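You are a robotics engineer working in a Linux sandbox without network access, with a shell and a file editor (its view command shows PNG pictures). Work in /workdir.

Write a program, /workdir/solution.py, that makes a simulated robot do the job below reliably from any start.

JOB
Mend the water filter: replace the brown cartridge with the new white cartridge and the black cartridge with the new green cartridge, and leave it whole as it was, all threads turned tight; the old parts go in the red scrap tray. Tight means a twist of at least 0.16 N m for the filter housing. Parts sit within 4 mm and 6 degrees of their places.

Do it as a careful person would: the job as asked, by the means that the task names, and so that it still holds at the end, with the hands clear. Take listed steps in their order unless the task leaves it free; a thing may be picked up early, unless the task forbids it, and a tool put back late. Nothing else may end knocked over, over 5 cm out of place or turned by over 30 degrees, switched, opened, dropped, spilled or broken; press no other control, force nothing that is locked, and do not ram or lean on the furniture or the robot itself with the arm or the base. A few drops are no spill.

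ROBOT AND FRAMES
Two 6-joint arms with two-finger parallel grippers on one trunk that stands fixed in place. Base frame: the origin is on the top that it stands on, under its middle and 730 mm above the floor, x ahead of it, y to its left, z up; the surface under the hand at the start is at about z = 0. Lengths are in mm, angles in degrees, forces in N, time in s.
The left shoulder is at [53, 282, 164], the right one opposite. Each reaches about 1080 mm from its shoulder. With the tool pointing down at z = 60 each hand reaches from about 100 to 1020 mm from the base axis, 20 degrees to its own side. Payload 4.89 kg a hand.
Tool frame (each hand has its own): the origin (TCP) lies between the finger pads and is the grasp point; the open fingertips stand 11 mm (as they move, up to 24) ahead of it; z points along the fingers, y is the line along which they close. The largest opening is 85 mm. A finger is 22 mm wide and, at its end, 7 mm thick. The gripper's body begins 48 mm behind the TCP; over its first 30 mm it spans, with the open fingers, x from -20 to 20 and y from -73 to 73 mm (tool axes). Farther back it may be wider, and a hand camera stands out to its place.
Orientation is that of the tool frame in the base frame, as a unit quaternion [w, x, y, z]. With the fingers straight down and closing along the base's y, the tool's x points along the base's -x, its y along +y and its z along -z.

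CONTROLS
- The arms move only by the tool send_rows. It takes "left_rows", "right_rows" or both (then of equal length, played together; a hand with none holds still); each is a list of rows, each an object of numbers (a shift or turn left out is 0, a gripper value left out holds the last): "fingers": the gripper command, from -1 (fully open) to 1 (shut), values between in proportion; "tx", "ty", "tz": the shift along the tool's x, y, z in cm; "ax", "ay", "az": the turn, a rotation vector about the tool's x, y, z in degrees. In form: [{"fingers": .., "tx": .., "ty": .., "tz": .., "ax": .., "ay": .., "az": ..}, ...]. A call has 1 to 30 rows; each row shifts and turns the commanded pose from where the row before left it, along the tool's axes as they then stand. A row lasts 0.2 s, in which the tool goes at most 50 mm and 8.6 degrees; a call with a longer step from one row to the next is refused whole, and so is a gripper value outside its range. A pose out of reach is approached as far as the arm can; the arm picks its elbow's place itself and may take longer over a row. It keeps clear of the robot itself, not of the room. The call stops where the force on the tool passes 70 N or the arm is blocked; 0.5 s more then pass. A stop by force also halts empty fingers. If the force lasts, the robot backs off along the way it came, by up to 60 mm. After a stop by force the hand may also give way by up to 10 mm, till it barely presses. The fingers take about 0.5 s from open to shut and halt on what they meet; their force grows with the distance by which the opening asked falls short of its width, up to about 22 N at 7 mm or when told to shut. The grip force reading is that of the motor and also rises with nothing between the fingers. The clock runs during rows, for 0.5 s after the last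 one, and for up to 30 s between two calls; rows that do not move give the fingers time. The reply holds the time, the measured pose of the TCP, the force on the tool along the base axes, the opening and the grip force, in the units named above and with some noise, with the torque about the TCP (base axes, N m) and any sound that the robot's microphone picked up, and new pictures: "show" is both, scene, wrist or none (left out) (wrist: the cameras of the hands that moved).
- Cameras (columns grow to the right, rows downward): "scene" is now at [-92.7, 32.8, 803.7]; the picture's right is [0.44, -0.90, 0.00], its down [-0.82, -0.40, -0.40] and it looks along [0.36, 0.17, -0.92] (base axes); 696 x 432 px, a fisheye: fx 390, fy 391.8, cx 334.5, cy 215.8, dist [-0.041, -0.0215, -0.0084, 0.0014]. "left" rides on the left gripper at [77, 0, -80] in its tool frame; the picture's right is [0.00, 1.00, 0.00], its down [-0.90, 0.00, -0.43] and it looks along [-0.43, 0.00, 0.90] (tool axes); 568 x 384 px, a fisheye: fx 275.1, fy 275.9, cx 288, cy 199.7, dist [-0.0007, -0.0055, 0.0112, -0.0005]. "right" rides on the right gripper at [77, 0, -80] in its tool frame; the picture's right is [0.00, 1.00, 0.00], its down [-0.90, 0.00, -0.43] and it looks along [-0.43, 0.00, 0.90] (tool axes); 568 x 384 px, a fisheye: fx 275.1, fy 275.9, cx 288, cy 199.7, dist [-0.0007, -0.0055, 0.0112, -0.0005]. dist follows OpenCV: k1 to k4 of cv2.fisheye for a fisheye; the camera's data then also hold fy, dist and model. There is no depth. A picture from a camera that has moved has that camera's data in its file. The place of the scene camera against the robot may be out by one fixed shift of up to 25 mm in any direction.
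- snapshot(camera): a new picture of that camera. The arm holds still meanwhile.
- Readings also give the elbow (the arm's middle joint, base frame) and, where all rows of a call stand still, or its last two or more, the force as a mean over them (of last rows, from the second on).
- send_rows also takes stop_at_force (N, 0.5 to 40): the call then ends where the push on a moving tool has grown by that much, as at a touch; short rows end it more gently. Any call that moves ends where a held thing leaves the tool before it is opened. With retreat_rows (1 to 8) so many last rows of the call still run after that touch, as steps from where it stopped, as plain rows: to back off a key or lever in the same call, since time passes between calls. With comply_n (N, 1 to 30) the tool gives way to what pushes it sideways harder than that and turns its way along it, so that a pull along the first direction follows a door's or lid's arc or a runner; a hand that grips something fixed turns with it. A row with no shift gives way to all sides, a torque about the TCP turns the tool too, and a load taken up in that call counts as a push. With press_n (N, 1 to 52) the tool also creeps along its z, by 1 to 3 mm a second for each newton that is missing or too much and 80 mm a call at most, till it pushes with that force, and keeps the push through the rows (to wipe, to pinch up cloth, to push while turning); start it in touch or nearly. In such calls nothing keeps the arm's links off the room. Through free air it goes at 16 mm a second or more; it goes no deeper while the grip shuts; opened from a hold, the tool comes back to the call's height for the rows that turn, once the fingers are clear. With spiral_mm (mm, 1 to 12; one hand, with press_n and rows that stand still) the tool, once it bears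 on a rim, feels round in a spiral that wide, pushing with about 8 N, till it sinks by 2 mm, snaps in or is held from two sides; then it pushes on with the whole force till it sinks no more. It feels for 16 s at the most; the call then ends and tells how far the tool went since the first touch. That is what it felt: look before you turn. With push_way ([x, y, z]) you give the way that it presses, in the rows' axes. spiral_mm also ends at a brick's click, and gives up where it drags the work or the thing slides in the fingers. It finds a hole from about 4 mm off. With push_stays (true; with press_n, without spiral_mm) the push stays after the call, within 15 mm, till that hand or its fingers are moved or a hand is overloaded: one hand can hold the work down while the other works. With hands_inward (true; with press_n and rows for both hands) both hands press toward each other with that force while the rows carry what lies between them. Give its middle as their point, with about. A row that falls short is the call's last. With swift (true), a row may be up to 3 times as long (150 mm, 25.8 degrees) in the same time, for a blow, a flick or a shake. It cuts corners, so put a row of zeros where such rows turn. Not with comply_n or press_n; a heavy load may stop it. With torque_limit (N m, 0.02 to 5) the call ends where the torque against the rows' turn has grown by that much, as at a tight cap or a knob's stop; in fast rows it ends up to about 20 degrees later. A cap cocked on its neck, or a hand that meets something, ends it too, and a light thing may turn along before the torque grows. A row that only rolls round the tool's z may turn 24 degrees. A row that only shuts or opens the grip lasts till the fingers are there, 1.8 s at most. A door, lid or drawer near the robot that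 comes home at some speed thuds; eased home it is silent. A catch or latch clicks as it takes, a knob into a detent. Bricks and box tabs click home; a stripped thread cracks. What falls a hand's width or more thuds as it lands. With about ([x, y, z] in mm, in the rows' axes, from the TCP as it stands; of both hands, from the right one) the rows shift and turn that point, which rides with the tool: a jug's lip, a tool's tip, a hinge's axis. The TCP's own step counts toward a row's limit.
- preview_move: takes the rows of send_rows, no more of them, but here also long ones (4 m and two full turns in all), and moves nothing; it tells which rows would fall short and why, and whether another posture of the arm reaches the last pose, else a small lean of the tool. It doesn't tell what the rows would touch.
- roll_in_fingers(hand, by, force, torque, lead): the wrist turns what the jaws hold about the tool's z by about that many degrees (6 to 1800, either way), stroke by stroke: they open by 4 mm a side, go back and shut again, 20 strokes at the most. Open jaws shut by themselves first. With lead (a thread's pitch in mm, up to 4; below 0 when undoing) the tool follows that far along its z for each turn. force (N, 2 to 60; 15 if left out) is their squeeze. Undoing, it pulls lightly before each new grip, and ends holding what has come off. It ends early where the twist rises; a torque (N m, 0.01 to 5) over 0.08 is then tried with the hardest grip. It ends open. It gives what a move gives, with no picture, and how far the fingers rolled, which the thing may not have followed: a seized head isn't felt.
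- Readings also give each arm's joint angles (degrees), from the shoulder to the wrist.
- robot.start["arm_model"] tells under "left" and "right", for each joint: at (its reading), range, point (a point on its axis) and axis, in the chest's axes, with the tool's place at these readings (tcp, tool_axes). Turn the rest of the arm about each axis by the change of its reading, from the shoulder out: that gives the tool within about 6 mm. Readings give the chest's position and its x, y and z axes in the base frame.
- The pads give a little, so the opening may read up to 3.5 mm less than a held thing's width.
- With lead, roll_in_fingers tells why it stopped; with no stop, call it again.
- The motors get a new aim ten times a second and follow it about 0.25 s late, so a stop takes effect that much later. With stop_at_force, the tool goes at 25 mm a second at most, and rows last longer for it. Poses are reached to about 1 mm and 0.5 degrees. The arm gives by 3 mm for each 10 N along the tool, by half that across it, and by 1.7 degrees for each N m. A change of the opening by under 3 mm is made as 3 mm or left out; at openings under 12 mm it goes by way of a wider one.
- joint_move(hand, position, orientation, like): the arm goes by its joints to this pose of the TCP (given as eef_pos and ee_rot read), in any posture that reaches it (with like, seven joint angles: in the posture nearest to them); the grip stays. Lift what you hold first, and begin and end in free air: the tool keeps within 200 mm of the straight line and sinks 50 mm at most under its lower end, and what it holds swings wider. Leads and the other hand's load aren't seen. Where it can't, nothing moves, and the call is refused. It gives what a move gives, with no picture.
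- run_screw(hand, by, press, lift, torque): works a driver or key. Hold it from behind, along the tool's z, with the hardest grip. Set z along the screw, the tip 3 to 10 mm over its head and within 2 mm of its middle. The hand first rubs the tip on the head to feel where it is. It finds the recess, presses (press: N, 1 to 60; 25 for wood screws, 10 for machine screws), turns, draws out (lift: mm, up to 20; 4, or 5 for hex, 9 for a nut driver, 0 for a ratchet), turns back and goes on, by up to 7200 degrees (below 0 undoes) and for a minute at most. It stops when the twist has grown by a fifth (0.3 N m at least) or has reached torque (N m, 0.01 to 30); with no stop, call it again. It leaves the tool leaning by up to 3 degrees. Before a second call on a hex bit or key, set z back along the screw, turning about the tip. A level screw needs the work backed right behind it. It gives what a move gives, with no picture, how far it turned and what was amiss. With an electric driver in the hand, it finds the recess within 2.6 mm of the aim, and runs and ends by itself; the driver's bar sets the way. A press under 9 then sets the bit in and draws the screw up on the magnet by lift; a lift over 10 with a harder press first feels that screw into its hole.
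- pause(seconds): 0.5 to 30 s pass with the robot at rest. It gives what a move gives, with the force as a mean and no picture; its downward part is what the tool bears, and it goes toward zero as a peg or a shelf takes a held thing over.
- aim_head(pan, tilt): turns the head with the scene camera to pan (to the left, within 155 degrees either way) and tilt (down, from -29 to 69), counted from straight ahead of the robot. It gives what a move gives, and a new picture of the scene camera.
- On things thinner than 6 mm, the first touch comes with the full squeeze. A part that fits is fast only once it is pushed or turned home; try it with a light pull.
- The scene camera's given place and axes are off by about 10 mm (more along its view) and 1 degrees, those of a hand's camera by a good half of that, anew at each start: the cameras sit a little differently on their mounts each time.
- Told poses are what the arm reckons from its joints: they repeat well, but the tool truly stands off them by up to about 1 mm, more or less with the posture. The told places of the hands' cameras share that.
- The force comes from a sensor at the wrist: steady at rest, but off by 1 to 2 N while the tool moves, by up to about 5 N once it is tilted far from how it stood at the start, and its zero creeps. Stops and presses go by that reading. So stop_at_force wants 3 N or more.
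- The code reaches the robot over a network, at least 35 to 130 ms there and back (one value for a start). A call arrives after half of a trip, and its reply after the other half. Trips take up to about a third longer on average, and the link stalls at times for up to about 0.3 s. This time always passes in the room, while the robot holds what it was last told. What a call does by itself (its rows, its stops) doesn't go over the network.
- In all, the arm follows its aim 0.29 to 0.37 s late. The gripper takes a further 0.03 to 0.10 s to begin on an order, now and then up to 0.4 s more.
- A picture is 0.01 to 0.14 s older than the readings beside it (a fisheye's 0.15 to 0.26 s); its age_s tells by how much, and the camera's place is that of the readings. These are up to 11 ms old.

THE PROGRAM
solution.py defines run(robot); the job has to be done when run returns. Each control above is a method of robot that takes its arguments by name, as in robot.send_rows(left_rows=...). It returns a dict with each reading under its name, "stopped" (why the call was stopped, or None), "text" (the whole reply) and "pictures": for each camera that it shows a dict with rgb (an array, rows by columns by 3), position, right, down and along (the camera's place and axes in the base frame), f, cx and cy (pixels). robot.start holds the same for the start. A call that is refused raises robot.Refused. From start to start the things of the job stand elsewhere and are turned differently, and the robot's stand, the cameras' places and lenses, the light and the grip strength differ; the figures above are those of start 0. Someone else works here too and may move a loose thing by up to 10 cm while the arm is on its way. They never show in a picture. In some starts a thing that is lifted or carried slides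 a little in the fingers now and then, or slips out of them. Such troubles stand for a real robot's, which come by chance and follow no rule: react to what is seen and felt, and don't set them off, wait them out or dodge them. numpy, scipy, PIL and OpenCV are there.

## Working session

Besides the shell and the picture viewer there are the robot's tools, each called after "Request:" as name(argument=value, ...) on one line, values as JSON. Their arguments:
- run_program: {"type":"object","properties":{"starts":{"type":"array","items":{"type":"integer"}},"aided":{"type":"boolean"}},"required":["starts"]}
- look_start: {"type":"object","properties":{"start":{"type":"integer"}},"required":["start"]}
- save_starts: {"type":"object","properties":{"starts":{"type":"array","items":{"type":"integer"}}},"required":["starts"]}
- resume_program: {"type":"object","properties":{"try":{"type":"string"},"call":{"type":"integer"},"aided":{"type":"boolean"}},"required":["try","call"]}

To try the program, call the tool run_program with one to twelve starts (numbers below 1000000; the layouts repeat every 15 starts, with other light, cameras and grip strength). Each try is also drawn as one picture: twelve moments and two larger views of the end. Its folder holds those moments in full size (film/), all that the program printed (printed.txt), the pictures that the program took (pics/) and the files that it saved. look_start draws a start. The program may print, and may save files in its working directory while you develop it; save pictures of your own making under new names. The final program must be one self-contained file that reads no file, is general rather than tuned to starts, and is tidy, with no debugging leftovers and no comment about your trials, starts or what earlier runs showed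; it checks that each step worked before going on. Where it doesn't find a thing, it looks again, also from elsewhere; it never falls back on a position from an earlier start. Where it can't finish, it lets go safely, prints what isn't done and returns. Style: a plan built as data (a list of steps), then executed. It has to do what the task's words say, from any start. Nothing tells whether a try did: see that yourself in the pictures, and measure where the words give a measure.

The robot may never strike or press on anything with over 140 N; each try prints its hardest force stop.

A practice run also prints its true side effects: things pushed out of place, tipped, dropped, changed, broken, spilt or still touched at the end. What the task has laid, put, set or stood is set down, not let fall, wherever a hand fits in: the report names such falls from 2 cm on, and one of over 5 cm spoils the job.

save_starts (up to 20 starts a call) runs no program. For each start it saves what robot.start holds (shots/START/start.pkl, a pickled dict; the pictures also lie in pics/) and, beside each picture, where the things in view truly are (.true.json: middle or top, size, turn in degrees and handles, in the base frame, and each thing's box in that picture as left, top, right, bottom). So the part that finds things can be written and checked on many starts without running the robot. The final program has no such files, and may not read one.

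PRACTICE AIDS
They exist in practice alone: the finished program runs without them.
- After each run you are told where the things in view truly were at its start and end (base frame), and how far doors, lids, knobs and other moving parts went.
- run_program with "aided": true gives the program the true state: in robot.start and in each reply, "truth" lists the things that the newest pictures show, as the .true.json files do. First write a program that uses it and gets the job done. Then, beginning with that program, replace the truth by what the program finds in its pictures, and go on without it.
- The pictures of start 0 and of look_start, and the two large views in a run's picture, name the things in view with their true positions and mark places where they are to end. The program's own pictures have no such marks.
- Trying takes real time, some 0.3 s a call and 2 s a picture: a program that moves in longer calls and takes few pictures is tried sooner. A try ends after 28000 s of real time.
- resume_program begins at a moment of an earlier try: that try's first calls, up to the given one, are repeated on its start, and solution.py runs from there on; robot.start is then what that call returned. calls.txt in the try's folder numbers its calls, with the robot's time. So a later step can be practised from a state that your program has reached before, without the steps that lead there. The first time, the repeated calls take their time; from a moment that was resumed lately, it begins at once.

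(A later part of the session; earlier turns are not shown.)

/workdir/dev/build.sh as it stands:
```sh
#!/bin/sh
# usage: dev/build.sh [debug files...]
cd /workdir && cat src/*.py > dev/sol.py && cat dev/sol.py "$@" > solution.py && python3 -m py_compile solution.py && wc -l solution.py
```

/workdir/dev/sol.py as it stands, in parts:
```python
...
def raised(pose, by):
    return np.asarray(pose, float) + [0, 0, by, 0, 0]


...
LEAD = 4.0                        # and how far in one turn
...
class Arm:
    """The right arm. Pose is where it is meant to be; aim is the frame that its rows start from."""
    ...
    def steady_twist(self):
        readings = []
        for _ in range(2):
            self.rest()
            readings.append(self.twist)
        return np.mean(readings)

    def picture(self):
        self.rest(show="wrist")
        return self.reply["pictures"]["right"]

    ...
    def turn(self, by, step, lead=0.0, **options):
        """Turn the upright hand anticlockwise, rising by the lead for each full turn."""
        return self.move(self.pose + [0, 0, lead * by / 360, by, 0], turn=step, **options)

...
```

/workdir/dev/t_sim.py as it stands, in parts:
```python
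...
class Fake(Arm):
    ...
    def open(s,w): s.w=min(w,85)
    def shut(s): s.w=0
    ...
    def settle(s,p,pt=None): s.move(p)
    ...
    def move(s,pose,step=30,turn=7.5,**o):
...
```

Request:
run_program(starts=[134,135,136,137,138,139,140,141,142,143,144,145])

```text
start 134: the program ran to its end; ended at 720 s after 439 calls; force stops 0; side effects: none; picture: runs/038_start134/film.png
truly, at the start (base frame, mm): white cartridge middle [386.0, -202.0, 60.0], turned -4.0 degrees; green cartridge middle [606.0, -414.0, 60.0], turned 89.0 degrees; pink cartridge middle [475.0, 25.0, 96.0], turned 90.0 degrees; filter housing middle [475.0, -155.0, 111.0], turned 90.0 degrees; filter housing middle [475.0, -65.0, 111.0], turned 90.0 degrees; filter housing middle [475.0, 25.0, 111.0], turned 90.0 degrees; brown cartridge middle [475.0, -155.0, 96.0], turned 90.0 degrees; black cartridge middle [475.0, -65.0, 96.0], turned 90.0 degrees; purifier scrap top [475.0, 270.0, 16.0], turned 90.0 degrees; red scrap tray middle [475.0, 270.0, 30.0], turned 90.0 degrees; water filter base middle [475.0, -44.0, 75.0], turned 90.0 degrees; grey board middle [475.0, -45.0, 10.0], turned 90.0 degrees
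truly, at the end (base frame, mm): white cartridge middle [472.0, -154.0, 96.0], turned 11.0 degrees; green cartridge middle [474.0, -64.0, 96.0], turned 149.0 degrees; pink cartridge middle [474.0, 25.0, 96.0], turned 90.0 degrees; filter housing middle [472.0, -155.0, 111.0], turned -135.0 degrees; filter housing middle [473.0, -65.0, 111.0], turned 118.0 degrees; filter housing middle [474.0, 25.0, 111.0], turned 90.0 degrees; brown cartridge middle [460.0, 257.0, 64.0], turned 106.0 degrees; black cartridge middle [543.0, 229.0, 64.0], turned 103.0 degrees; purifier scrap top [475.0, 270.0, 16.0], turned 90.0 degrees; water filter base middle [473.0, -43.0, 75.0], turned 90.0 degrees; filter leaflet middle [181.0, -36.0, 133.0], turned 95.0 degrees; grey board middle [475.0, -45.0, 10.0], turned 90.0 degrees; red scrap tray middle [475.0, 270.0, 30.0], turned 90.0 degrees
The filter is mended.

start 135: the program ran to its end; ended at 682 s after 398 calls; force stops 0; side effects: none; picture: runs/038_start135/film.png
truly, at the start (base frame, mm): white cartridge middle [592.0, -331.0, 60.0], turned -174.0 degrees; green cartridge middle [461.0, -173.0, 60.0], turned -120.0 degrees; pink cartridge middle [475.0, 125.0, 96.0], turned 90.0 degrees; filter housing middle [475.0, -55.0, 111.0], turned 90.0 degrees; filter housing middle [475.0, 35.0, 111.0], turned 90.0 degrees; filter housing middle [475.0, 125.0, 111.0], turned 90.0 degrees; brown cartridge middle [475.0, -55.0, 96.0], turned 90.0 degrees; black cartridge middle [475.0, 35.0, 96.0], turned 90.0 degrees; purifier scrap top [475.0, 370.0, 16.0], turned 90.0 degrees; water filter base middle [475.0, 56.0, 75.0], turned 90.0 degrees; red scrap tray middle [475.0, 370.0, 30.0], turned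 90.0 degrees; grey board middle [475.0, 55.0, 10.0], turned 90.0 degrees; filter leaflet middle [192.0, 130.0, 133.0], turned 88.0 degrees
truly, at the end (base frame, mm): white cartridge middle [475.0, -56.0, 96.0], turned -174.0 degrees; green cartridge middle [476.0, 35.0, 96.0], turned -120.0 degrees; pink cartridge middle [475.0, 124.0, 96.0], turned 90.0 degrees; filter housing middle [475.0, -56.0, 111.0], turned -165.0 degrees; filter housing middle [475.0, 34.0, 111.0], turned -167.0 degrees; filter housing middle [475.0, 124.0, 111.0], turned 90.0 degrees; brown cartridge middle [462.0, 355.0, 64.0], turned 75.0 degrees; black cartridge middle [543.0, 327.0, 64.0], turned -106.0 degrees; purifier scrap top [475.0, 370.0, 16.0], turned 90.0 degrees; water filter base middle [475.0, 56.0, 75.0], turned 90.0 degrees; filter leaflet middle [192.0, 130.0, 133.0], turned 88.0 degrees; grey board middle [475.0, 55.0, 10.0], turned 90.0 degrees
The filter is mended.

start 136: the program ran to its end; ended at 681 s after 405 calls; force stops 0; side effects: none; picture: runs/038_start136/film.png
truly, at the start (base frame, mm): white cartridge middle [510.0, -181.0, 60.0], turned -112.0 degrees; green cartridge middle [445.0, -237.0, 60.0], turned 92.0 degrees; pink cartridge middle [475.0, 125.0, 96.0], turned 90.0 degrees; filter housing middle [475.0, -55.0, 111.0], turned 90.0 degrees; filter housing middle [475.0, 35.0, 111.0], turned 90.0 degrees; filter housing middle [475.0, 125.0, 111.0], turned 90.0 degrees; brown cartridge middle [475.0, -55.0, 96.0], turned 90.0 degrees; black cartridge middle [475.0, 35.0, 96.0], turned 90.0 degrees; purifier scrap top [475.0, 370.0, 16.0], turned 90.0 degrees; red scrap tray middle [475.0, 370.0, 30.0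], turned 90.0 degrees; water filter base middle [475.0, 56.0, 75.0], turned 90.0 degrees; grey board middle [475.0, 55.0, 10.0], turned 90.0 degrees
truly, at the end (base frame, mm): white cartridge middle [474.0, -56.0, 96.0], turned -112.0 degrees; green cartridge middle [475.0, 33.0, 96.0], turned 47.0 degrees; pink cartridge middle [476.0, 124.0, 96.0], turned 90.0 degrees; filter housing middle [475.0, -56.0, 111.0], turned -164.0 degrees; filter housing middle [475.0, 34.0, 111.0], turned -154.0 degrees; filter housing middle [475.0, 124.0, 111.0], turned 90.0 degrees; brown cartridge middle [435.0, 357.0, 64.0], turned 16.0 degrees; black cartridge middle [516.0, 328.0, 64.0], turned -150.0 degrees; purifier scrap top [475.0, 370.0, 16.0], turned 90.0 degrees; water filter base middle [475.0, 55.0, 75.0], turned 90.0 degrees; grey board middle [475.0, 55.0, 10.0], turned 90.0 degrees; filter leaflet middle [197.0, -82.0, 133.0], turned 90.0 degrees
The filter is mended.

start 137: the program ran to its end; ended at 660 s after 392 calls; force stops 0; side effects: none; picture: runs/038_start137/film.png
truly, at the start (base frame, mm): white cartridge middle [609.0, -250.0, 60.0], turned -162.0 degrees; green cartridge middle [460.0, -279.0, 60.0], turned -134.0 degrees; pink cartridge middle [475.0, 125.0, 96.0], turned 90.0 degrees; filter housing middle [475.0, -55.0, 111.0], turned 90.0 degrees; filter housing middle [475.0, 35.0, 111.0], turned 90.0 degrees; filter housing middle [475.0, 125.0, 111.0], turned 90.0 degrees; brown cartridge middle [475.0, -55.0, 96.0], turned 90.0 degrees; black cartridge middle [475.0, 35.0, 96.0], turned 90.0 degrees; purifier scrap top [475.0, 370.0, 16.0], turned 90.0 degrees; water filter base middle [475.0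, 56.0, 75.0], turned 90.0 degrees; grey board middle [475.0, 55.0, 10.0], turned 90.0 degrees; red scrap tray middle [475.0, 370.0, 30.0], turned 90.0 degrees; filter leaflet middle [175.0, -24.0, 133.0], turned 93.0 degrees
truly, at the end (base frame, mm): white cartridge middle [474.0, -57.0, 96.0], turned -42.0 degrees; green cartridge middle [474.0, 33.0, 96.0], turned -104.0 degrees; pink cartridge middle [475.0, 124.0, 96.0], turned 90.0 degrees; filter housing middle [474.0, -56.0, 111.0], turned -146.0 degrees; filter housing middle [474.0, 34.0, 111.0], turned -148.0 degrees; filter housing middle [474.0, 124.0, 111.0], turned 90.0 degrees; brown cartridge middle [434.0, 355.0, 64.0], turned 18.0 degrees; black cartridge middle [516.0, 327.0, 64.0], turned -149.0 degrees; purifier scrap top [475.0, 370.0, 16.0], turned 90.0 degrees; water filter base middle [474.0, 55.0, 75.0], turned 90.0 degrees; filter leaflet middle [175.0, -24.0, 133.0], turned 93.0 degrees; grey board middle [475.0, 55.0, 10.0], turned 90.0 degrees
The filter is mended.

start 138: the program ran to its end; ended at 770 s after 452 calls; force stops 0; side effects: none; picture: runs/038_start138/film.png
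truly, at the start (base frame, mm): white cartridge middle [616.0, -319.0, 60.0], turned 36.0 degrees; green cartridge middle [380.0, -140.0, 60.0], turned 139.0 degrees; pink cartridge middle [475.0, 25.0, 96.0], turned 90.0 degrees; filter housing middle [475.0, -155.0, 111.0], turned 90.0 degrees; filter housing middle [475.0, -65.0, 111.0], turned 90.0 degrees; filter housing middle [475.0, 25.0, 111.0], turned 90.0 degrees; brown cartridge middle [475.0, -155.0, 96.0], turned 90.0 degrees; black cartridge middle [475.0, -65.0, 96.0], turned 90.0 degrees; purifier scrap top [475.0, 270.0, 16.0], turned 90.0 degrees; red scrap tray middle [475.0, 270.0, 30.0], turned 90.0 degrees; water filter base middle [475.0, -43.0, 75.0], turned 90.0 degrees; grey board middle [475.0, -45.0, 10.0], turned 90.0 degrees
truly, at the end (base frame, mm): white cartridge middle [472.0, -156.0, 96.0], turned 96.0 degrees; green cartridge middle [474.0, -67.0, 96.0], turned 168.0 degrees; pink cartridge middle [474.0, 24.0, 96.0], turned 90.0 degrees; filter housing middle [473.0, -156.0, 111.0], turned -161.0 degrees; filter housing middle [473.0, -66.0, 111.0], turned 125.0 degrees; filter housing middle [474.0, 24.0, 111.0], turned 90.0 degrees; brown cartridge middle [461.0, 257.0, 64.0], turned 88.0 degrees; black cartridge middle [543.0, 229.0, 64.0], turned 119.0 degrees; purifier scrap top [475.0, 270.0, 16.0], turned 90.0 degrees; water filter base middle [474.0, -44.0, 75.0], turned 90.0 degrees; filter leaflet middle [184.0, -41.0, 133.0], turned 90.0 degrees; grey board middle [475.0, -45.0, 10.0], turned 90.0 degrees; red scrap tray middle [475.0, 270.0, 30.0], turned 90.0 degrees
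Trying again: the housing 2 slipped out of the fingers
The filter is mended.

start 139: the program ran to its end; ended at 702 s after 405 calls; force stops 0; side effects: none; picture: runs/038_start139/film.png
truly, at the start (base frame, mm): white cartridge middle [424.0, -292.0, 60.0], turned -117.0 degrees; green cartridge middle [607.0, -252.0, 60.0], turned -167.0 degrees; pink cartridge middle [475.0, 25.0, 96.0], turned 90.0 degrees; filter housing middle [475.0, -155.0, 111.0], turned 90.0 degrees; filter housing middle [475.0, -65.0, 111.0], turned 90.0 degrees; filter housing middle [475.0, 25.0, 111.0], turned 90.0 degrees; brown cartridge middle [475.0, -155.0, 96.0], turned 90.0 degrees; black cartridge middle [475.0, -65.0, 96.0], turned 90.0 degrees; purifier scrap top [475.0, 270.0, 16.0], turned 90.0 degrees; red scrap tray middle [475.0, 270.0, 30.0], turned 90.0 degrees; water filter base middle [475.0, -43.0, 75.0], turned 90.0 degrees; grey board middle [475.0, -45.0, 10.0], turned 90.0 degrees
truly, at the end (base frame, mm): white cartridge middle [474.0, -156.0, 96.0], turned -117.0 degrees; green cartridge middle [474.0, -66.0, 96.0], turned 163.0 degrees; pink cartridge middle [475.0, 25.0, 96.0], turned 90.0 degrees; filter housing middle [474.0, -155.0, 111.0], turned -157.0 degrees; filter housing middle [474.0, -65.0, 111.0], turned -162.0 degrees; filter housing middle [475.0, 25.0, 111.0], turned 90.0 degrees; brown cartridge middle [434.0, 257.0, 64.0], turned 90.0 degrees; black cartridge middle [515.0, 228.0, 64.0], turned 149.0 degrees; purifier scrap top [475.0, 270.0, 16.0], turned 90.0 degrees; water filter base middle [474.0, -44.0, 75.0], turned 90.0 degrees; filter leaflet middle [181.0, -2.0, 133.0], turned 85.0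 degrees; grey board middle [475.0, -45.0, 10.0], turned 90.0 degrees; red scrap tray middle [475.0, 270.0, 30.0], turned 90.0 degrees
The filter is mended.

start 140: the program ran to its end; ended at 693 s after 391 calls; force stops 0; side effects: none; picture: runs/038_start140/film.png
truly, at the start (base frame, mm): white cartridge middle [593.0, -82.0, 60.0], turned 15.0 degrees; green cartridge middle [485.0, -206.0, 60.0], turned -151.0 degrees; pink cartridge middle [475.0, 125.0, 96.0], turned 90.0 degrees; filter housing middle [475.0, -55.0, 111.0], turned 90.0 degrees; filter housing middle [475.0, 35.0, 111.0], turned 90.0 degrees; filter housing middle [475.0, 125.0, 111.0], turned 90.0 degrees; brown cartridge middle [475.0, -55.0, 96.0], turned 90.0 degrees; black cartridge middle [475.0, 35.0, 96.0], turned 90.0 degrees; purifier scrap top [475.0, 370.0, 16.0], turned 90.0 degrees; red scrap tray middle [475.0, 370.0, 30.0], turned 90.0 degrees; water filter base middle [475.0, 56.0, 75.0], turned 90.0 degrees; grey board middle [475.0, 55.0, 10.0], turned 90.0 degrees
truly, at the end (base frame, mm): white cartridge middle [473.0, -56.0, 96.0], turned 45.0 degrees; green cartridge middle [473.0, 33.0, 96.0], turned 163.0 degrees; pink cartridge middle [474.0, 124.0, 96.0], turned 89.0 degrees; filter housing middle [473.0, -56.0, 111.0], turned -161.0 degrees; filter housing middle [473.0, 34.0, 111.0], turned -162.0 degrees; filter housing middle [474.0, 124.0, 111.0], turned 89.0 degrees; brown cartridge middle [435.0, 357.0, 64.0], turned -15.0 degrees; black cartridge middle [489.0, 327.0, 64.0], turned -150.0 degrees; purifier scrap top [475.0, 370.0, 16.0], turned 90.0 degrees; water filter base middle [474.0, 55.0, 75.0], turned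 89.0 degrees; filter leaflet middle [178.0, 17.0, 133.0], turned 86.0 degrees; grey board middle [475.0, 55.0, 10.0], turned 90.0 degrees
The filter is mended.

start 141: the program ran to its end; ended at 838 s after 486 calls; force stops 0; side effects: none; picture: runs/038_start141/film.png
truly, at the start (base frame, mm): white cartridge middle [516.0, -449.0, 60.0], turned -37.0 degrees; green cartridge middle [612.0, -255.0, 60.0], turned -143.0 degrees; pink cartridge middle [475.0, 25.0, 96.0], turned 90.0 degrees; filter housing middle [475.0, -155.0, 111.0], turned 90.0 degrees; filter housing middle [475.0, -65.0, 111.0], turned 90.0 degrees; filter housing middle [475.0, 25.0, 111.0], turned 90.0 degrees; brown cartridge middle [475.0, -155.0, 96.0], turned 90.0 degrees; black cartridge middle [475.0, -65.0, 96.0], turned 90.0 degrees; purifier scrap top [475.0, 270.0, 16.0], turned 90.0 degrees; red scrap tray middle [475.0, 270.0, 30.0], turned 90.0 degrees; water filter base middle [475.0, -44.0, 75.0], turned 90.0 degrees; filter leaflet middle [175.0, -78.0, 133.0], turned 87.0 degrees; grey board middle [475.0, -45.0, 10.0], turned 90.0 degrees
truly, at the end (base frame, mm): white cartridge middle [473.0, -155.0, 96.0], turned -156.0 degrees; green cartridge middle [474.0, -64.0, 96.0], turned 172.0 degrees; pink cartridge middle [474.0, 25.0, 96.0], turned 90.0 degrees; filter housing middle [474.0, -155.0, 111.0], turned -175.0 degrees; filter housing middle [474.0, -65.0, 111.0], turned -160.0 degrees; filter housing middle [474.0, 25.0, 111.0], turned 90.0 degrees; brown cartridge middle [436.0, 257.0, 64.0], turned 89.0 degrees; black cartridge middle [516.0, 230.0, 64.0], turned 149.0 degrees; purifier scrap top [475.0, 270.0, 16.0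], turned 90.0 degrees; water filter base middle [474.0, -43.0, 75.0], turned 90.0 degrees; grey board middle [475.0, -45.0, 10.0], turned 90.0 degrees; filter leaflet middle [170.0, -75.0, 133.0], turned 87.0 degrees; red scrap tray middle [475.0, 270.0, 30.0], turned 90.0 degrees
Trying again: the housing 1 slipped out of the fingers
The filter is mended.

start 142: the program ran to its end; ended at 652 s after 416 calls; force stops 0; side effects: none; picture: runs/038_start142/film.png
truly, at the start (base frame, mm): white cartridge middle [532.0, -321.0, 60.0], turned -67.0 degrees; green cartridge middle [432.0, -267.0, 60.0], turned -22.0 degrees; pink cartridge middle [475.0, 25.0, 96.0], turned 90.0 degrees; filter housing middle [475.0, -155.0, 111.0], turned 90.0 degrees; filter housing middle [475.0, -65.0, 111.0], turned 90.0 degrees; filter housing middle [475.0, 25.0, 111.0], turned 90.0 degrees; brown cartridge middle [475.0, -155.0, 96.0], turned 90.0 degrees; black cartridge middle [475.0, -65.0, 96.0], turned 90.0 degrees; purifier scrap top [475.0, 270.0, 16.0], turned 90.0 degrees; water filter base middle [475.0, -44.0, 75.0], turned 90.0 degrees; red scrap tray middle [475.0, 270.0, 30.0], turned 90.0 degrees; grey board middle [475.0, -45.0, 10.0], turned 90.0 degrees; filter leaflet middle [198.0, -106.0, 133.0], turned 89.0 degrees
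truly, at the end (base frame, mm): white cartridge middle [473.0, -156.0, 96.0], turned 98.0 degrees; green cartridge middle [473.0, -65.0, 96.0], turned -37.0 degrees; pink cartridge middle [474.0, 25.0, 96.0], turned 89.0 degrees; filter housing middle [472.0, -155.0, 111.0], turned -146.0 degrees; filter housing middle [473.0, -65.0, 111.0], turned -163.0 degrees; filter housing middle [474.0, 25.0, 111.0], turned 89.0 degrees; brown cartridge middle [462.0, 257.0, 64.0], turned 89.0 degrees; black cartridge middle [542.0, 229.0, 64.0], turned 104.0 degrees; purifier scrap top [475.0, 270.0, 16.0], turned 90.0 degrees; water filter base middle [473.0, -43.0, 75.0], turned 89.0 degrees; filter leaflet middle [198.0, -106.0, 133.0], turned 89.0 degrees; grey board middle [475.0, -45.0, 10.0], turned 90.0 degrees; red scrap tray middle [475.0, 270.0, 30.0], turned 90.0 degrees
The filter is mended.

start 143: the program ran to its end; ended at 697 s after 401 calls; force stops 0; side effects: none; picture: runs/038_start143/film.png
truly, at the start (base frame, mm): white cartridge middle [579.0, -297.0, 60.0], turned -145.0 degrees; green cartridge middle [571.0, -33.0, 60.0], turned -9.0 degrees; pink cartridge middle [475.0, 25.0, 96.0], turned 90.0 degrees; filter housing middle [475.0, -155.0, 111.0], turned 90.0 degrees; filter housing middle [475.0, -65.0, 111.0], turned 90.0 degrees; filter housing middle [475.0, 25.0, 111.0], turned 90.0 degrees; brown cartridge middle [475.0, -155.0, 96.0], turned 90.0 degrees; black cartridge middle [475.0, -65.0, 96.0], turned 90.0 degrees; purifier scrap top [475.0, 270.0, 16.0], turned 90.0 degrees; red scrap tray middle [475.0, 270.0, 30.0], turned 90.0 degrees; water filter base middle [475.0, -44.0, 75.0], turned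 90.0 degrees; grey board middle [475.0, -45.0, 10.0], turned 90.0 degrees
truly, at the end (base frame, mm): white cartridge middle [471.0, -156.0, 96.0], turned 5.0 degrees; green cartridge middle [473.0, -65.0, 96.0], turned -54.0 degrees; pink cartridge middle [474.0, 25.0, 96.0], turned 89.0 degrees; filter housing middle [472.0, -155.0, 111.0], turned -161.0 degrees; filter housing middle [473.0, -65.0, 111.0], turned -162.0 degrees; filter housing middle [474.0, 25.0, 111.0], turned 89.0 degrees; brown cartridge middle [462.0, 258.0, 64.0], turned 89.0 degrees; black cartridge middle [542.0, 230.0, 64.0], turned 134.0 degrees; purifier scrap top [475.0, 270.0, 16.0], turned 90.0 degrees; water filter base middle [473.0, -44.0, 75.0], turned 89.0 degrees; filter leaflet middle [187.0, -36.0, 133.0], turned 91.0 degrees; grey board middle [475.0, -45.0, 10.0], turned 90.0 degrees; red scrap tray middle [475.0, 270.0, 30.0], turned 90.0 degrees
The filter is mended.

start 144: the program ran to its end; ended at 667 s after 388 calls; force stops 0; side effects: none; picture: runs/038_start144/film.png
truly, at the start (base frame, mm): white cartridge middle [534.0, -398.0, 60.0], turned -76.0 degrees; green cartridge middle [573.0, -114.0, 60.0], turned 133.0 degrees; pink cartridge middle [475.0, 75.0, 96.0], turned 90.0 degrees; filter housing middle [475.0, -105.0, 111.0], turned 90.0 degrees; filter housing middle [475.0, -15.0, 111.0], turned 90.0 degrees; filter housing middle [475.0, 75.0, 111.0], turned 90.0 degrees; brown cartridge middle [475.0, -105.0, 96.0], turned 90.0 degrees; black cartridge middle [475.0, -15.0, 96.0], turned 90.0 degrees; purifier scrap top [475.0, 320.0, 16.0], turned 90.0 degrees; water filter base middle [475.0, 6.0, 75.0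], turned 90.0 degrees; grey board middle [475.0, 5.0, 10.0], turned 90.0 degrees; red scrap tray middle [475.0, 320.0, 30.0], turned 90.0 degrees; filter leaflet middle [174.0, 107.0, 133.0], turned 92.0 degrees
truly, at the end (base frame, mm): white cartridge middle [475.0, -107.0, 96.0], turned -76.0 degrees; green cartridge middle [474.0, -17.0, 96.0], turned 103.0 degrees; pink cartridge middle [476.0, 74.0, 96.0], turned 90.0 degrees; filter housing middle [475.0, -107.0, 111.0], turned -168.0 degrees; filter housing middle [475.0, -17.0, 111.0], turned -165.0 degrees; filter housing middle [475.0, 73.0, 111.0], turned 90.0 degrees; brown cartridge middle [461.0, 305.0, 64.0], turned 89.0 degrees; black cartridge middle [541.0, 277.0, 64.0], turned -180.0 degrees; purifier scrap top [475.0, 320.0, 16.0], turned 90.0 degrees; water filter base middle [475.0, 5.0, 75.0], turned 90.0 degrees; filter leaflet middle [175.0, 107.0, 133.0], turned 92.0 degrees; grey board middle [475.0, 5.0, 10.0], turned 90.0 degrees
The filter is mended.

start 145: the program ran to its end; ended at 691 s after 413 calls; force stops 0; side effects: none; picture: runs/038_start145/film.png
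truly, at the start (base frame, mm): white cartridge middle [435.0, -245.0, 60.0], turned 93.0 degrees; green cartridge middle [438.0, -183.0, 60.0], turned -15.0 degrees; pink cartridge middle [475.0, 125.0, 96.0], turned 90.0 degrees; filter housing middle [475.0, -55.0, 111.0], turned 90.0 degrees; filter housing middle [475.0, 35.0, 111.0], turned 90.0 degrees; filter housing middle [475.0, 125.0, 111.0], turned 90.0 degrees; brown cartridge middle [475.0, -55.0, 96.0], turned 90.0 degrees; black cartridge middle [475.0, 35.0, 96.0], turned 90.0 degrees; purifier scrap top [475.0, 370.0, 16.0], turned 90.0 degrees; red scrap tray middle [475.0, 370.0, 30.0], turned 90.0 degrees; water filter base middle [475.0, 56.0, 75.0], turned 90.0 degrees; grey board middle [475.0, 55.0, 10.0], turned 90.0 degrees; filter leaflet middle [174.0, -16.0, 133.0], turned 85.0 degrees
truly, at the end (base frame, mm): white cartridge middle [474.0, -57.0, 96.0], turned 93.0 degrees; green cartridge middle [474.0, 34.0, 96.0], turned 29.0 degrees; pink cartridge middle [475.0, 124.0, 96.0], turned 90.0 degrees; filter housing middle [474.0, -56.0, 111.0], turned -149.0 degrees; filter housing middle [474.0, 34.0, 111.0], turned -163.0 degrees; filter housing middle [475.0, 124.0, 111.0], turned 90.0 degrees; brown cartridge middle [436.0, 357.0, 64.0], turned 45.0 degrees; black cartridge middle [515.0, 329.0, 64.0], turned 46.0 degrees; purifier scrap top [475.0, 370.0, 16.0], turned 90.0 degrees; water filter base middle [474.0, 56.0, 75.0], turned 90.0 degrees; filter leaflet middle [174.0, -16.0, 133.0], turned 85.0 degrees; grey board middle [475.0, 55.0, 10.0], turned 90.0 degrees
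The filter is mended.
```

```bash
cd /workdir && cp -r src src_bak_038 && cp solution.py dev/solution_038.py
ls runs/038_start134; head -5 runs/038_start134/calls.txt | cut -c1-400; wc runs/038_start134/calls.txt; tail -60 runs/038_start134/calls.txt | cut -c1-200
```

```text
calls.txt
film
film.png
pics
printed.txt
solution.py
1 2.5 s send_rows
2 5.1 s send_rows
3 6.1 s send_rows
4 7.9 s send_rows
5 8.8 s send_rows
 439 1756 9489 runs/038_start134/calls.txt
380 620.1 s send_rows
381 621.0 s send_rows
382 622.0 s send_rows
383 623.0 s send_rows
384 624.7 s send_rows
385 631.9 s send_rows
386 632.9 s send_rows
387 636.3 s send_rows
388 637.4 s send_rows
389 638.5 s send_rows
390 639.4 s send_rows
391 640.4 s send_rows
392 641.5 s send_rows
393 643.2 s send_rows
394 648.6 s send_rows
395 650.1 s send_rows
396 653.5 s send_rows
397 654.6 s send_rows
398 655.8 s send_rows
399 656.6 s send_rows
400 657.7 s send_rows
401 658.7 s send_rows
402 660.4 s send_rows
403 661.2 s send_rows
404 667.8 s send_rows
405 671.8 s send_rows
406 672.6 s send_rows
407 673.6 s send_rows
408 674.7 s send_rows
409 675.5 s send_rows
410 676.6 s send_rows
411 677.6 s send_rows
412 678.5 s send_rows
413 679.5 s send_rows
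414 680.6 s send_rows
415 681.4 s send_rows
416 682.5 s send_rows
417 683.5 s send_rows
418 684.3 s send_rows
419 685.4 s send_rows
420 686.4 s send_rows
421 687.5 s send_rows
422 688.5 s send_rows
423 689.9 s send_rows
424 691.6 s send_rows
425 693.6 s send_rows
426 694.5 s send_rows
427 695.5 s send_rows
428 697.7 s send_rows
429 700.8 s send_rows
430 704.2 s send_rows
431 708.3 s send_rows
432 709.5 s send_rows
433 710.6 s send_rows
434 713.7 s send_rows
435 714.5 s send_rows
436 715.6 s send_rows
437 717.8 s send_rows
438 718.6 s send_rows
439 719.6 s send_rows
```

View /workdir/runs/038_start134/film.png

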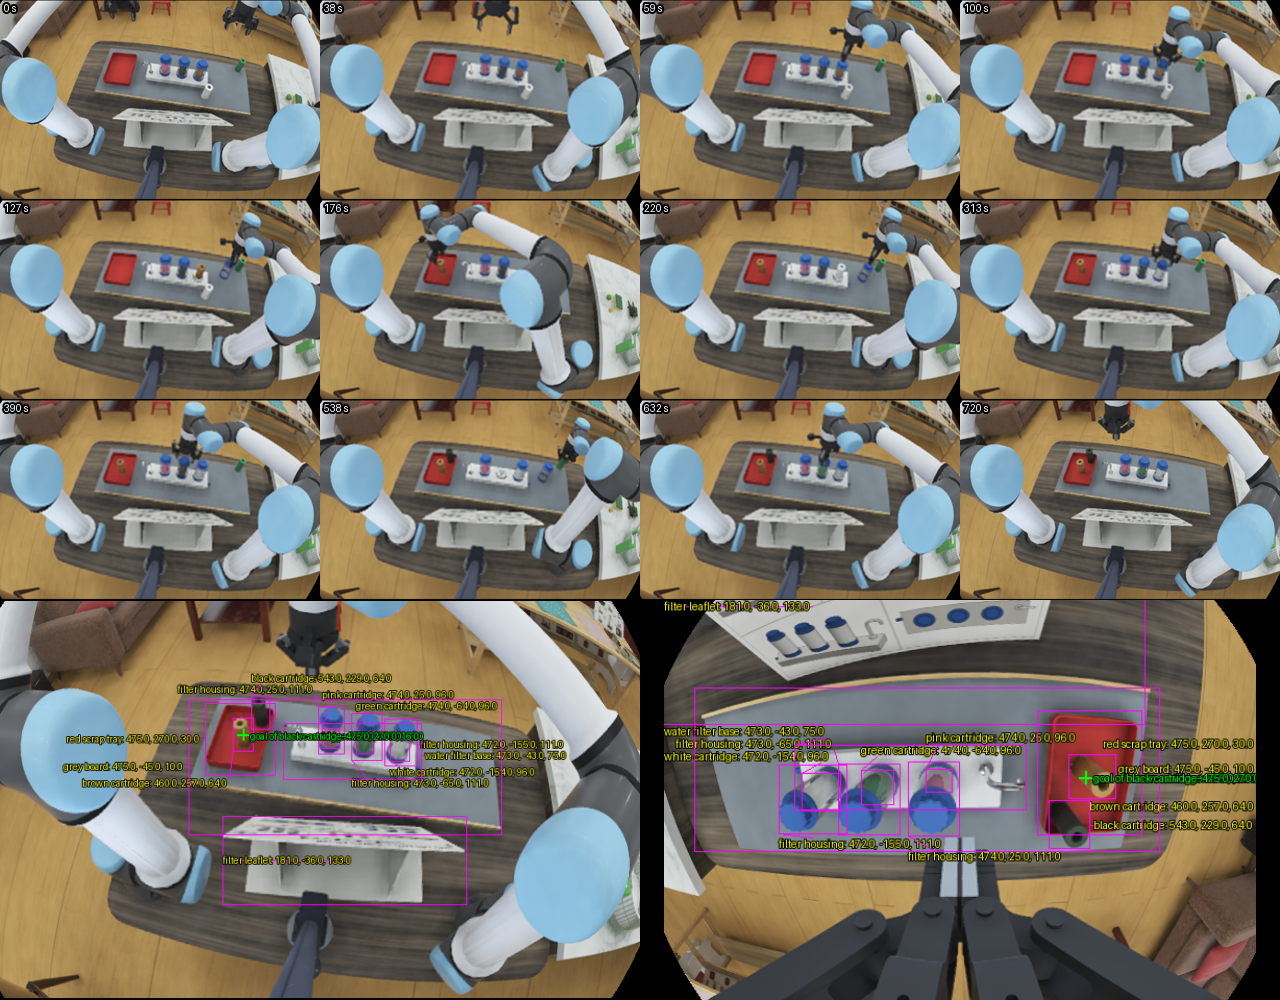

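```bash
cd /workdir && cat dev/x_tight.py; python3 - <<'EOF'
import json,glob
p=sorted(glob.glob('/workdir/shots/0/pics/*scene*.true.json')+glob.glob('/workdir/start0/pics/*scene*.true.json'))[0]
d=json.load(open(p))
for t in (d if isinstance(d,list) else d.get('things',d)):
    if 'scrap' in t['name']: print(t)
EOF
for s in 134 138 141 143; do tail -1 runs/038_start$s/calls.txt; done
```

```text
def run(robot):
    arm = Arm(robot)
    H = sorted([t["centre"] for t in robot.start["truth"] if t["name"] == "filter housing"], key=lambda c: c[1])
    print(H)
    for x, y in ((474, 124), (474, 34), (474, -56)):
        arm.open(63); arm.move((x, y, 260, 0, 0)); arm.settle(np.r_[x, y, 180.5, 0, 0])
        idle = arm.steady_twist(); arm.shut(); out = []
        for k in range(14):
            arm.turn(-2, 2, LEAD); out.append(round(arm.steady_twist() - idle, 2))
        print(y, "on", out, arm.opening)
        arm.open(63); idle = arm.steady_twist(); arm.shut(); out = []
        for k in range(22):
            arm.turn(2, 2, LEAD); out.append(round(arm.steady_twist() - idle, 2))
        print(y, "off", out)
        arm.open(63); arm.move(raised(arm.pose, 80))
{'name': 'purifier scrap', 'top': [475.0, 370.0, 16.0], 'size': [144.0, 194.0], 'yaw': 90.0}
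{'name': 'red scrap tray', 'centre': [475.0, 370.0, 30.0], 'size': [150.0, 200.0, 35.0], 'yaw': 90.0, 'tilt': 0, 'foot_top_z': [12.0, 47.0], 'box': [265, 69, 350, 144]}
439 719.6 s send_rows
452 769.5 s send_rows
486 838.3 s send_rows
401 697.1 s send_rows
```

```bash
cd /workdir && cat > dev/x_check.py <<'EOF'


def run(robot):
    arm = Arm(robot); arm.open(63); arm.picture()
    H = sorted([t["centre"] for t in arm.reply["truth"] if t["name"] == "filter housing"], key=lambda c: c[1])
    for x, y, z in H[:2]:
        arm.open(63); arm.move((x, y, 260, 0, 0)); arm.settle(np.r_[x, y, 180.5, 0, 0])
        idle = arm.steady_twist(); arm.shut(); out = []
        for k in range(10):
            arm.turn(2, 2, LEAD); out.append(round(float(idle - arm.steady_twist()), 2))
        print(y, z, "twist to undo, per 2 degrees", out)
        arm.open(63); arm.move(raised(arm.pose, 80))
EOF
dev/build.sh dev/x_check.py
```

```text
1799 solution.py
```

Request:
resume_program(try="038_start134", call=439, aided=true)

```text
start 134: the program ran to its end; ended at 805 s after 81 calls; force stops 0; side effects: none; picture: runs/039_start134/film.png
truly, at the start (base frame, mm): white cartridge middle [386.0, -202.0, 60.0], turned -4.0 degrees; green cartridge middle [606.0, -414.0, 60.0], turned 89.0 degrees; pink cartridge middle [475.0, 25.0, 96.0], turned 90.0 degrees; filter housing middle [475.0, -155.0, 111.0], turned 90.0 degrees; filter housing middle [475.0, -65.0, 111.0], turned 90.0 degrees; filter housing middle [475.0, 25.0, 111.0], turned 90.0 degrees; brown cartridge middle [475.0, -155.0, 96.0], turned 90.0 degrees; black cartridge middle [475.0, -65.0, 96.0], turned 90.0 degrees; purifier scrap top [475.0, 270.0, 16.0], turned 90.0 degrees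; red scrap tray middle [475.0, 270.0, 30.0], turned 90.0 degrees; water filter base middle [475.0, -44.0, 75.0], turned 90.0 degrees; grey board middle [475.0, -45.0, 10.0], turned 90.0 degrees
truly, at the end (base frame, mm): white cartridge middle [471.0, -154.0, 96.0], turned 11.0 degrees; green cartridge middle [473.0, -65.0, 96.0], turned 148.0 degrees; pink cartridge middle [474.0, 25.0, 96.0], turned 89.0 degrees; filter housing middle [472.0, -155.0, 112.0], turned -115.0 degrees; filter housing middle [473.0, -65.0, 112.0], turned 138.0 degrees; filter housing middle [474.0, 25.0, 111.0], turned 89.0 degrees; brown cartridge middle [460.0, 257.0, 64.0], turned 106.0 degrees; black cartridge middle [543.0, 229.0, 64.0], turned 103.0 degrees; purifier scrap top [475.0, 270.0, 16.0], turned 90.0 degrees; water filter base middle [473.0, -43.0, 75.0], turned 89.0 degrees; grey board middle [475.0, -45.0, 10.0], turned 90.0 degrees; filter leaflet middle [181.0, -36.0, 133.0], turned 95.0 degrees; red scrap tray middle [475.0, 270.0, 30.0], turned 90.0 degrees
-155.0 111.0 twist to undo, per 2 degrees [0.23, 0.22, 0.21, 0.16, 0.15, 0.12, 0.11, 0.07, 0.07, 0.02]
-65.0 111.0 twist to undo, per 2 degrees [0.24, 0.23, 0.18, 0.15, 0.15, 0.11, 0.1, 0.07, 0.06, 0.04]
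```

Request:
resume_program(try="038_start138", call=452, aided=true)

```text
start 138: the program ran to its end; ended at 861 s after 80 calls; force stops 0; side effects: none; picture: runs/040_start138/film.png
truly, at the start (base frame, mm): white cartridge middle [616.0, -319.0, 60.0], turned 36.0 degrees; green cartridge middle [380.0, -140.0, 60.0], turned 139.0 degrees; pink cartridge middle [475.0, 25.0, 96.0], turned 90.0 degrees; filter housing middle [475.0, -155.0, 111.0], turned 90.0 degrees; filter housing middle [475.0, -65.0, 111.0], turned 90.0 degrees; filter housing middle [475.0, 25.0, 111.0], turned 90.0 degrees; brown cartridge middle [475.0, -155.0, 96.0], turned 90.0 degrees; black cartridge middle [475.0, -65.0, 96.0], turned 90.0 degrees; purifier scrap top [475.0, 270.0, 16.0], turned 90.0 degrees; red scrap tray middle [475.0, 270.0, 30.0], turned 90.0 degrees; water filter base middle [475.0, -43.0, 75.0], turned 90.0 degrees; grey board middle [475.0, -45.0, 10.0], turned 90.0 degrees
truly, at the end (base frame, mm): white cartridge middle [472.0, -156.0, 96.0], turned 96.0 degrees; green cartridge middle [474.0, -67.0, 96.0], turned 168.0 degrees; pink cartridge middle [474.0, 24.0, 96.0], turned 90.0 degrees; filter housing middle [473.0, -156.0, 112.0], turned -142.0 degrees; filter housing middle [473.0, -66.0, 112.0], turned 145.0 degrees; filter housing middle [474.0, 24.0, 111.0], turned 90.0 degrees; brown cartridge middle [462.0, 257.0, 64.0], turned 88.0 degrees; black cartridge middle [543.0, 229.0, 64.0], turned 119.0 degrees; purifier scrap top [475.0, 270.0, 16.0], turned 90.0 degrees; water filter base middle [473.0, -45.0, 75.0], turned 90.0 degrees; grey board middle [475.0, -45.0, 10.0], turned 90.0 degrees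; filter leaflet middle [184.0, -41.0, 133.0], turned 90.0 degrees; red scrap tray middle [475.0, 270.0, 30.0], turned 90.0 degrees
-156.0 111.0 twist to undo, per 2 degrees [0.25, 0.2, 0.18, 0.17, 0.16, 0.12, 0.1, 0.06, 0.06, 0.04]
-66.0 111.0 twist to undo, per 2 degrees [0.24, 0.21, 0.21, 0.18, 0.16, 0.12, 0.11, 0.07, 0.05, 0.06]
```

Request:
resume_program(try="038_start143", call=401, aided=true)

```text
start 143: the program ran to its end; ended at 790 s after 79 calls; force stops 0; side effects: none; picture: runs/041_start143/film.png
truly, at the start (base frame, mm): white cartridge middle [579.0, -297.0, 60.0], turned -145.0 degrees; green cartridge middle [571.0, -33.0, 60.0], turned -9.0 degrees; pink cartridge middle [475.0, 25.0, 96.0], turned 90.0 degrees; filter housing middle [475.0, -155.0, 111.0], turned 90.0 degrees; filter housing middle [475.0, -65.0, 111.0], turned 90.0 degrees; filter housing middle [475.0, 25.0, 111.0], turned 90.0 degrees; brown cartridge middle [475.0, -155.0, 96.0], turned 90.0 degrees; black cartridge middle [475.0, -65.0, 96.0], turned 90.0 degrees; purifier scrap top [475.0, 270.0, 16.0], turned 90.0 degrees; red scrap tray middle [475.0, 270.0, 30.0], turned 90.0 degrees; water filter base middle [475.0, -44.0, 75.0], turned 90.0 degrees; grey board middle [475.0, -45.0, 10.0], turned 90.0 degrees
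truly, at the end (base frame, mm): white cartridge middle [471.0, -156.0, 96.0], turned 5.0 degrees; green cartridge middle [473.0, -65.0, 96.0], turned -54.0 degrees; pink cartridge middle [474.0, 25.0, 96.0], turned 89.0 degrees; filter housing middle [472.0, -155.0, 112.0], turned -142.0 degrees; filter housing middle [473.0, -65.0, 112.0], turned -142.0 degrees; filter housing middle [474.0, 25.0, 111.0], turned 89.0 degrees; brown cartridge middle [462.0, 258.0, 64.0], turned 89.0 degrees; black cartridge middle [542.0, 230.0, 64.0], turned 134.0 degrees; purifier scrap top [475.0, 270.0, 16.0], turned 90.0 degrees; water filter base middle [473.0, -44.0, 75.0], turned 89.0 degrees; grey board middle [475.0, -45.0, 10.0], turned 90.0 degrees; filter leaflet middle [187.0, -36.0, 133.0], turned 91.0 degrees; red scrap tray middle [475.0, 270.0, 30.0], turned 90.0 degrees
-155.0 111.0 twist to undo, per 2 degrees [0.23, 0.22, 0.19, 0.17, 0.16, 0.14, 0.1, 0.08, 0.06, 0.04]
-65.0 111.0 twist to undo, per 2 degrees [0.24, 0.21, 0.2, 0.17, 0.15, 0.13, 0.1, 0.07, 0.07, 0.04]
```

```bash
cd /workdir && dev/build.sh && cmp solution.py runs/038_start143/solution.py && echo same
for r in 037_start49 037_start52; do echo == $r; grep -E "=====|confirm housing [12] True.*rise [0-9-]\.|GRIP housing|> t.*T -?0\.[1-9]|confirm housing . True.*rise -0" runs/$r/log.txt | sed 's/^ *//; s/  */ /g; s/{[^}]*}//; s/tilt.*rise/rise/' | grep -v "> t" | cut -c1-130 | sed -n '3,46p'; done
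```

```text
1787 solution.py
same
== 037_start49
===== unscrew the housing of the brown cartridge and stand it by t 56.1 cpu 5
confirm housing 1 True n101 s0.75 [ 473.9 -155.4 110.3] d [-1.8 -0.1 -0.7] err [-1.1 -0.4 -0.7] rise -0.7
confirm housing 1 True n111 s0.83 [ 474.1 -155.2 110.6] d [0.2 0.2 0.4] err [-0.9 -0.2 -0.4] rise -0.4
GRIP housing 1 43.0
confirm housing 1 True n110 s0.82 [ 473.7 -155.2 113.7] d [-0.5 -0.1 -0. ] err [-1.3 -0.2 -0.3] rise 2.7
GRIP housing 1 43.0
confirm housing 1 True n110 s0.79 [ 473.4 -155.1 117.3] d [-0.3 0.1 0.2] err [-0.6 -0.1 0.3] rise 6.3
GRIP housing 1 43.0
===== put the brown cartridge in the scrap tray t 131.8 cpu 7
===== fit the white cartridge t 246.5 cpu 16
===== put the housing over the white cartridge t 296.9 cpu 19
GRIP housing 1 43.0
confirm housing 1 True n82 s0.77 [ 473.5 -155.8 119.2] d [-0.6 0.1 0.2] err [ 0.5 -0.8 0.2] rise 8.2
===== tighten the housing of the white cartridge t 345.3 cpu 21
confirm housing 1 True n101 s0.82 [ 473.3 -154.6 118.9] d [-0.2 1.2 -0.3] err [ 0.3 0.4 -0.1] rise 7.9
confirm housing 1 True n109 s0.83 [ 473.3 -154.7 118.8] d [-0. -0.1 -0.1] err [ 0.3 0.3 -0.2] rise 7.8
GRIP housing 1 43.0
confirm housing 1 True n111 s0.82 [ 472.9 -154.8 115.7] d [ 1.1 -0.3 -0.1] err [-0.1 0.2 -0.3] rise 4.7
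GRIP housing 1 43.0
confirm housing 1 True n111 s0.78 [ 472.9 -154.7 112.6] d [ 0.6 0.3 -0.3] err [-0.1 0.3 -0.4] rise 1.6
GRIP housing 1 43.0
confirm housing 1 True n114 s0.82 [ 472.8 -156.1 110.9] d [-0. 0.3 0. ] err [-0.2 -1.1 -0.1] rise -0.1
===== unscrew the housing of the black cartridge and stand it by t 437.0 cpu 23
confirm housing 2 True n86 s0.78 [472.4 -65.5 110.6] d [-0.1 0.6 -0.4] err [-1.6 -0.5 -0.4] rise -0.4
confirm housing 2 True n103 s0.85 [472.6 -65.4 110.5] d [ 0.2 0.1 -0.2] err [-1.4 -0.4 -0.5] rise -0.5
GRIP housing 2 43.0
confirm housing 2 True n103 s0.84 [472.6 -65.5 113.6] d [-0. -0.5 0.1] err [-0.4 -0.5 -0.4] rise 2.6
GRIP housing 2 43.0
confirm housing 2 True n105 s0.85 [472.7 -65.5 117.1] d [ 0.2 -0.4 0.4] err [-0.3 -0.5 -0.9] rise 6.1
GRIP housing 2 43.0
===== put the black cartridge in the scrap tray t 517.5 cpu 25
===== fit the green cartridge t 559.2 cpu 28
===== put the housing over the green cartridge t 610.2 cpu 30
GRIP housing 2 43.0
confirm housing 2 True n81 s0.74 [473.8 -65.2 118.9] d [-0. 0.4 -0.1] err [ 0.8 -0.2 -0.1] rise 7.9
===== tighten the housing of the green cartridge t 664.0 cpu 33
confirm housing 2 True n101 s0.80 [473.2 -64.9 119.3] d [-0.6 0.2 0.4] err [0.2 0.1 0.3] rise 8.3
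confirm housing 2 True n112 s0.81 [473. -64.9 118.8] d [-0.2 0.1 -0.5] err [-0. 0.1 -0.2] rise 7.8
GRIP housing 2 43.0
confirm housing 2 True n112 s0.76 [473. -64.8 115.4] d [ 0.5 1.2 -0. ] err [ 0. 0.2 -0.6] rise 4.4
GRIP housing 2 43.0
confirm housing 2 True n114 s0.80 [473.1 -64.9 112.5] d [1.1 0.3 0.1] err [ 0.1 0.1 -0.5] rise 1.5
GRIP housing 2 43.0
confirm housing 2 True n113 s0.80 [473.3 -66.1 110.8] d [ 0.3 0.4 -0.1] err [ 0.3 -1.1 -0.2] rise -0.2
== 037_start52
===== unscrew the housing of the brown cartridge and stand it by t 57.3 cpu 5
confirm housing 1 True n98 s0.82 [ 473.8 -154.2 111.1] d [-1.8 -0. 0.1] err [-1.2 0.8 0.1] rise 0.1
confirm housing 1 True n110 s0.77 [ 474.2 -154.5 110.5] d [ 0.4 -0.3 -0.7] err [-0.8 0.5 -0.5] rise -0.5
GRIP housing 1 43.0
confirm housing 1 True n108 s0.80 [ 473.9 -154.4 113.8] d [-0.7 -0.2 0. ] err [-1.1 0.6 -0.2] rise 2.8
GRIP housing 1 43.0
confirm housing 1 True n111 s0.80 [ 473.5 -154.4 116.7] d [-0.8 -0.1 -0.4] err [-0.5 0.6 -1.3] rise 5.7
GRIP housing 1 43.0
===== put the brown cartridge in the scrap tray t 130.6 cpu 7
===== fit the white cartridge t 229.5 cpu 12
===== put the housing over the white cartridge t 306.7 cpu 20
GRIP housing 1 43.0
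confirm housing 1 True n100 s0.75 [ 473.2 -155.1 118.7] d [-0.3 -0.5 -0.3] err [ 0.2 -0.1 -0.3] rise 7.7
===== tighten the housing of the white cartridge t 358.8 cpu 23
confirm housing 1 True n100 s0.80 [ 472.6 -153.9 119.3] d [-0.6 1.2 0.6] err [-0.4 1.1 0.3] rise 8.3
confirm housing 1 True n109 s0.82 [ 472.5 -153.8 118.6] d [-0.1 0.2 -0.7] err [-0.5 1.2 -0.4] rise 7.6
GRIP housing 1 43.0
confirm housing 1 True n107 s0.77 [ 472.3 -153.9 115.6] d [0.4 0.5 0.3] err [-0.7 1.1 -0.4] rise 4.6
GRIP housing 1 43.0
confirm housing 1 True n108 s0.82 [ 472.2 -154. 112.4] d [ 0.5 0.3 -0.3] err [-0.8 1. -0.6] rise 1.4
GRIP housing 1 43.0
confirm housing 1 True n112 s0.80 [ 473. -155. 110.4] d [ 0.2 0.2 -0.3] err [ 0. -0. -0.6] rise -0.6
===== unscrew the housing of the black cartridge and stand it by t 454.3 cpu 24
confirm housing 2 True n82 s0.76 [472.3 -64.4 110.6] d [-0.4 0.6 -0.4] err [-0.7 0.6 -0.4] rise -0.4
confirm housing 2 True n96 s0.80 [472.5 -64.6 110.3] d [ 0.2 -0.3 -0.2] err [-0.5 0.4 -0.7] rise -0.7
GRIP housing 2 43.0
confirm housing 2 True n96 s0.80 [472.2 -64.6 113.5] d [-1.2 -0.6 0.1] err [-0.8 0.4 -0.5] rise 2.5
GRIP housing 2 43.0
confirm housing 2 True n99 s0.78 [472.1 -64.6 116.8] d [-0.2 -0.6 -0. ] err [-0.9 0.4 -1.2] rise 5.8
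GRIP housing 2 43.0
===== put the black cartridge in the scrap tray t 534.4 cpu 26
===== fit the green cartridge t 576.1 cpu 30
===== put the housing over the green cartridge t 639.6 cpu 34
GRIP housing 2 43.0
confirm housing 2 True n100 s0.78 [472.7 -65.3 118.9] d [-0.2 -0.3 -0.1] err [-0.3 -0.3 -0.1] rise 7.9
===== tighten the housing of the green cartridge t 728.1 cpu 39
confirm housing 2 True n97 s0.84 [472.7 -63.9 119.4] d [-0. 1.4 0.5] err [-0.3 1.1 0.4] rise 8.4
confirm housing 2 True n109 s0.86 [472.5 -64. 118.4] d [-0.2 -0.1 -1. ] err [-0.5 1. -0.6] rise 7.4
GRIP housing 2 43.0
confirm housing 2 True n109 s0.81 [472.5 -63.9 115.6] d [1.2 1.6 0.4] err [-0.5 1.1 -0.4] rise 4.6
GRIP housing 2 43.0
confirm housing 2 True n108 s0.81 [472.5 -63.8 112.6] d [ 1.1 1.2 -0.1] err [-0.5 1.2 -0.4] rise 1.6
GRIP housing 2 43.0
confirm housing 2 True n110 s0.77 [473.2 -64.8 110.4] d [-0.4 0.6 -0.5] err [ 0.2 0.2 -0.6] rise -0.6
```

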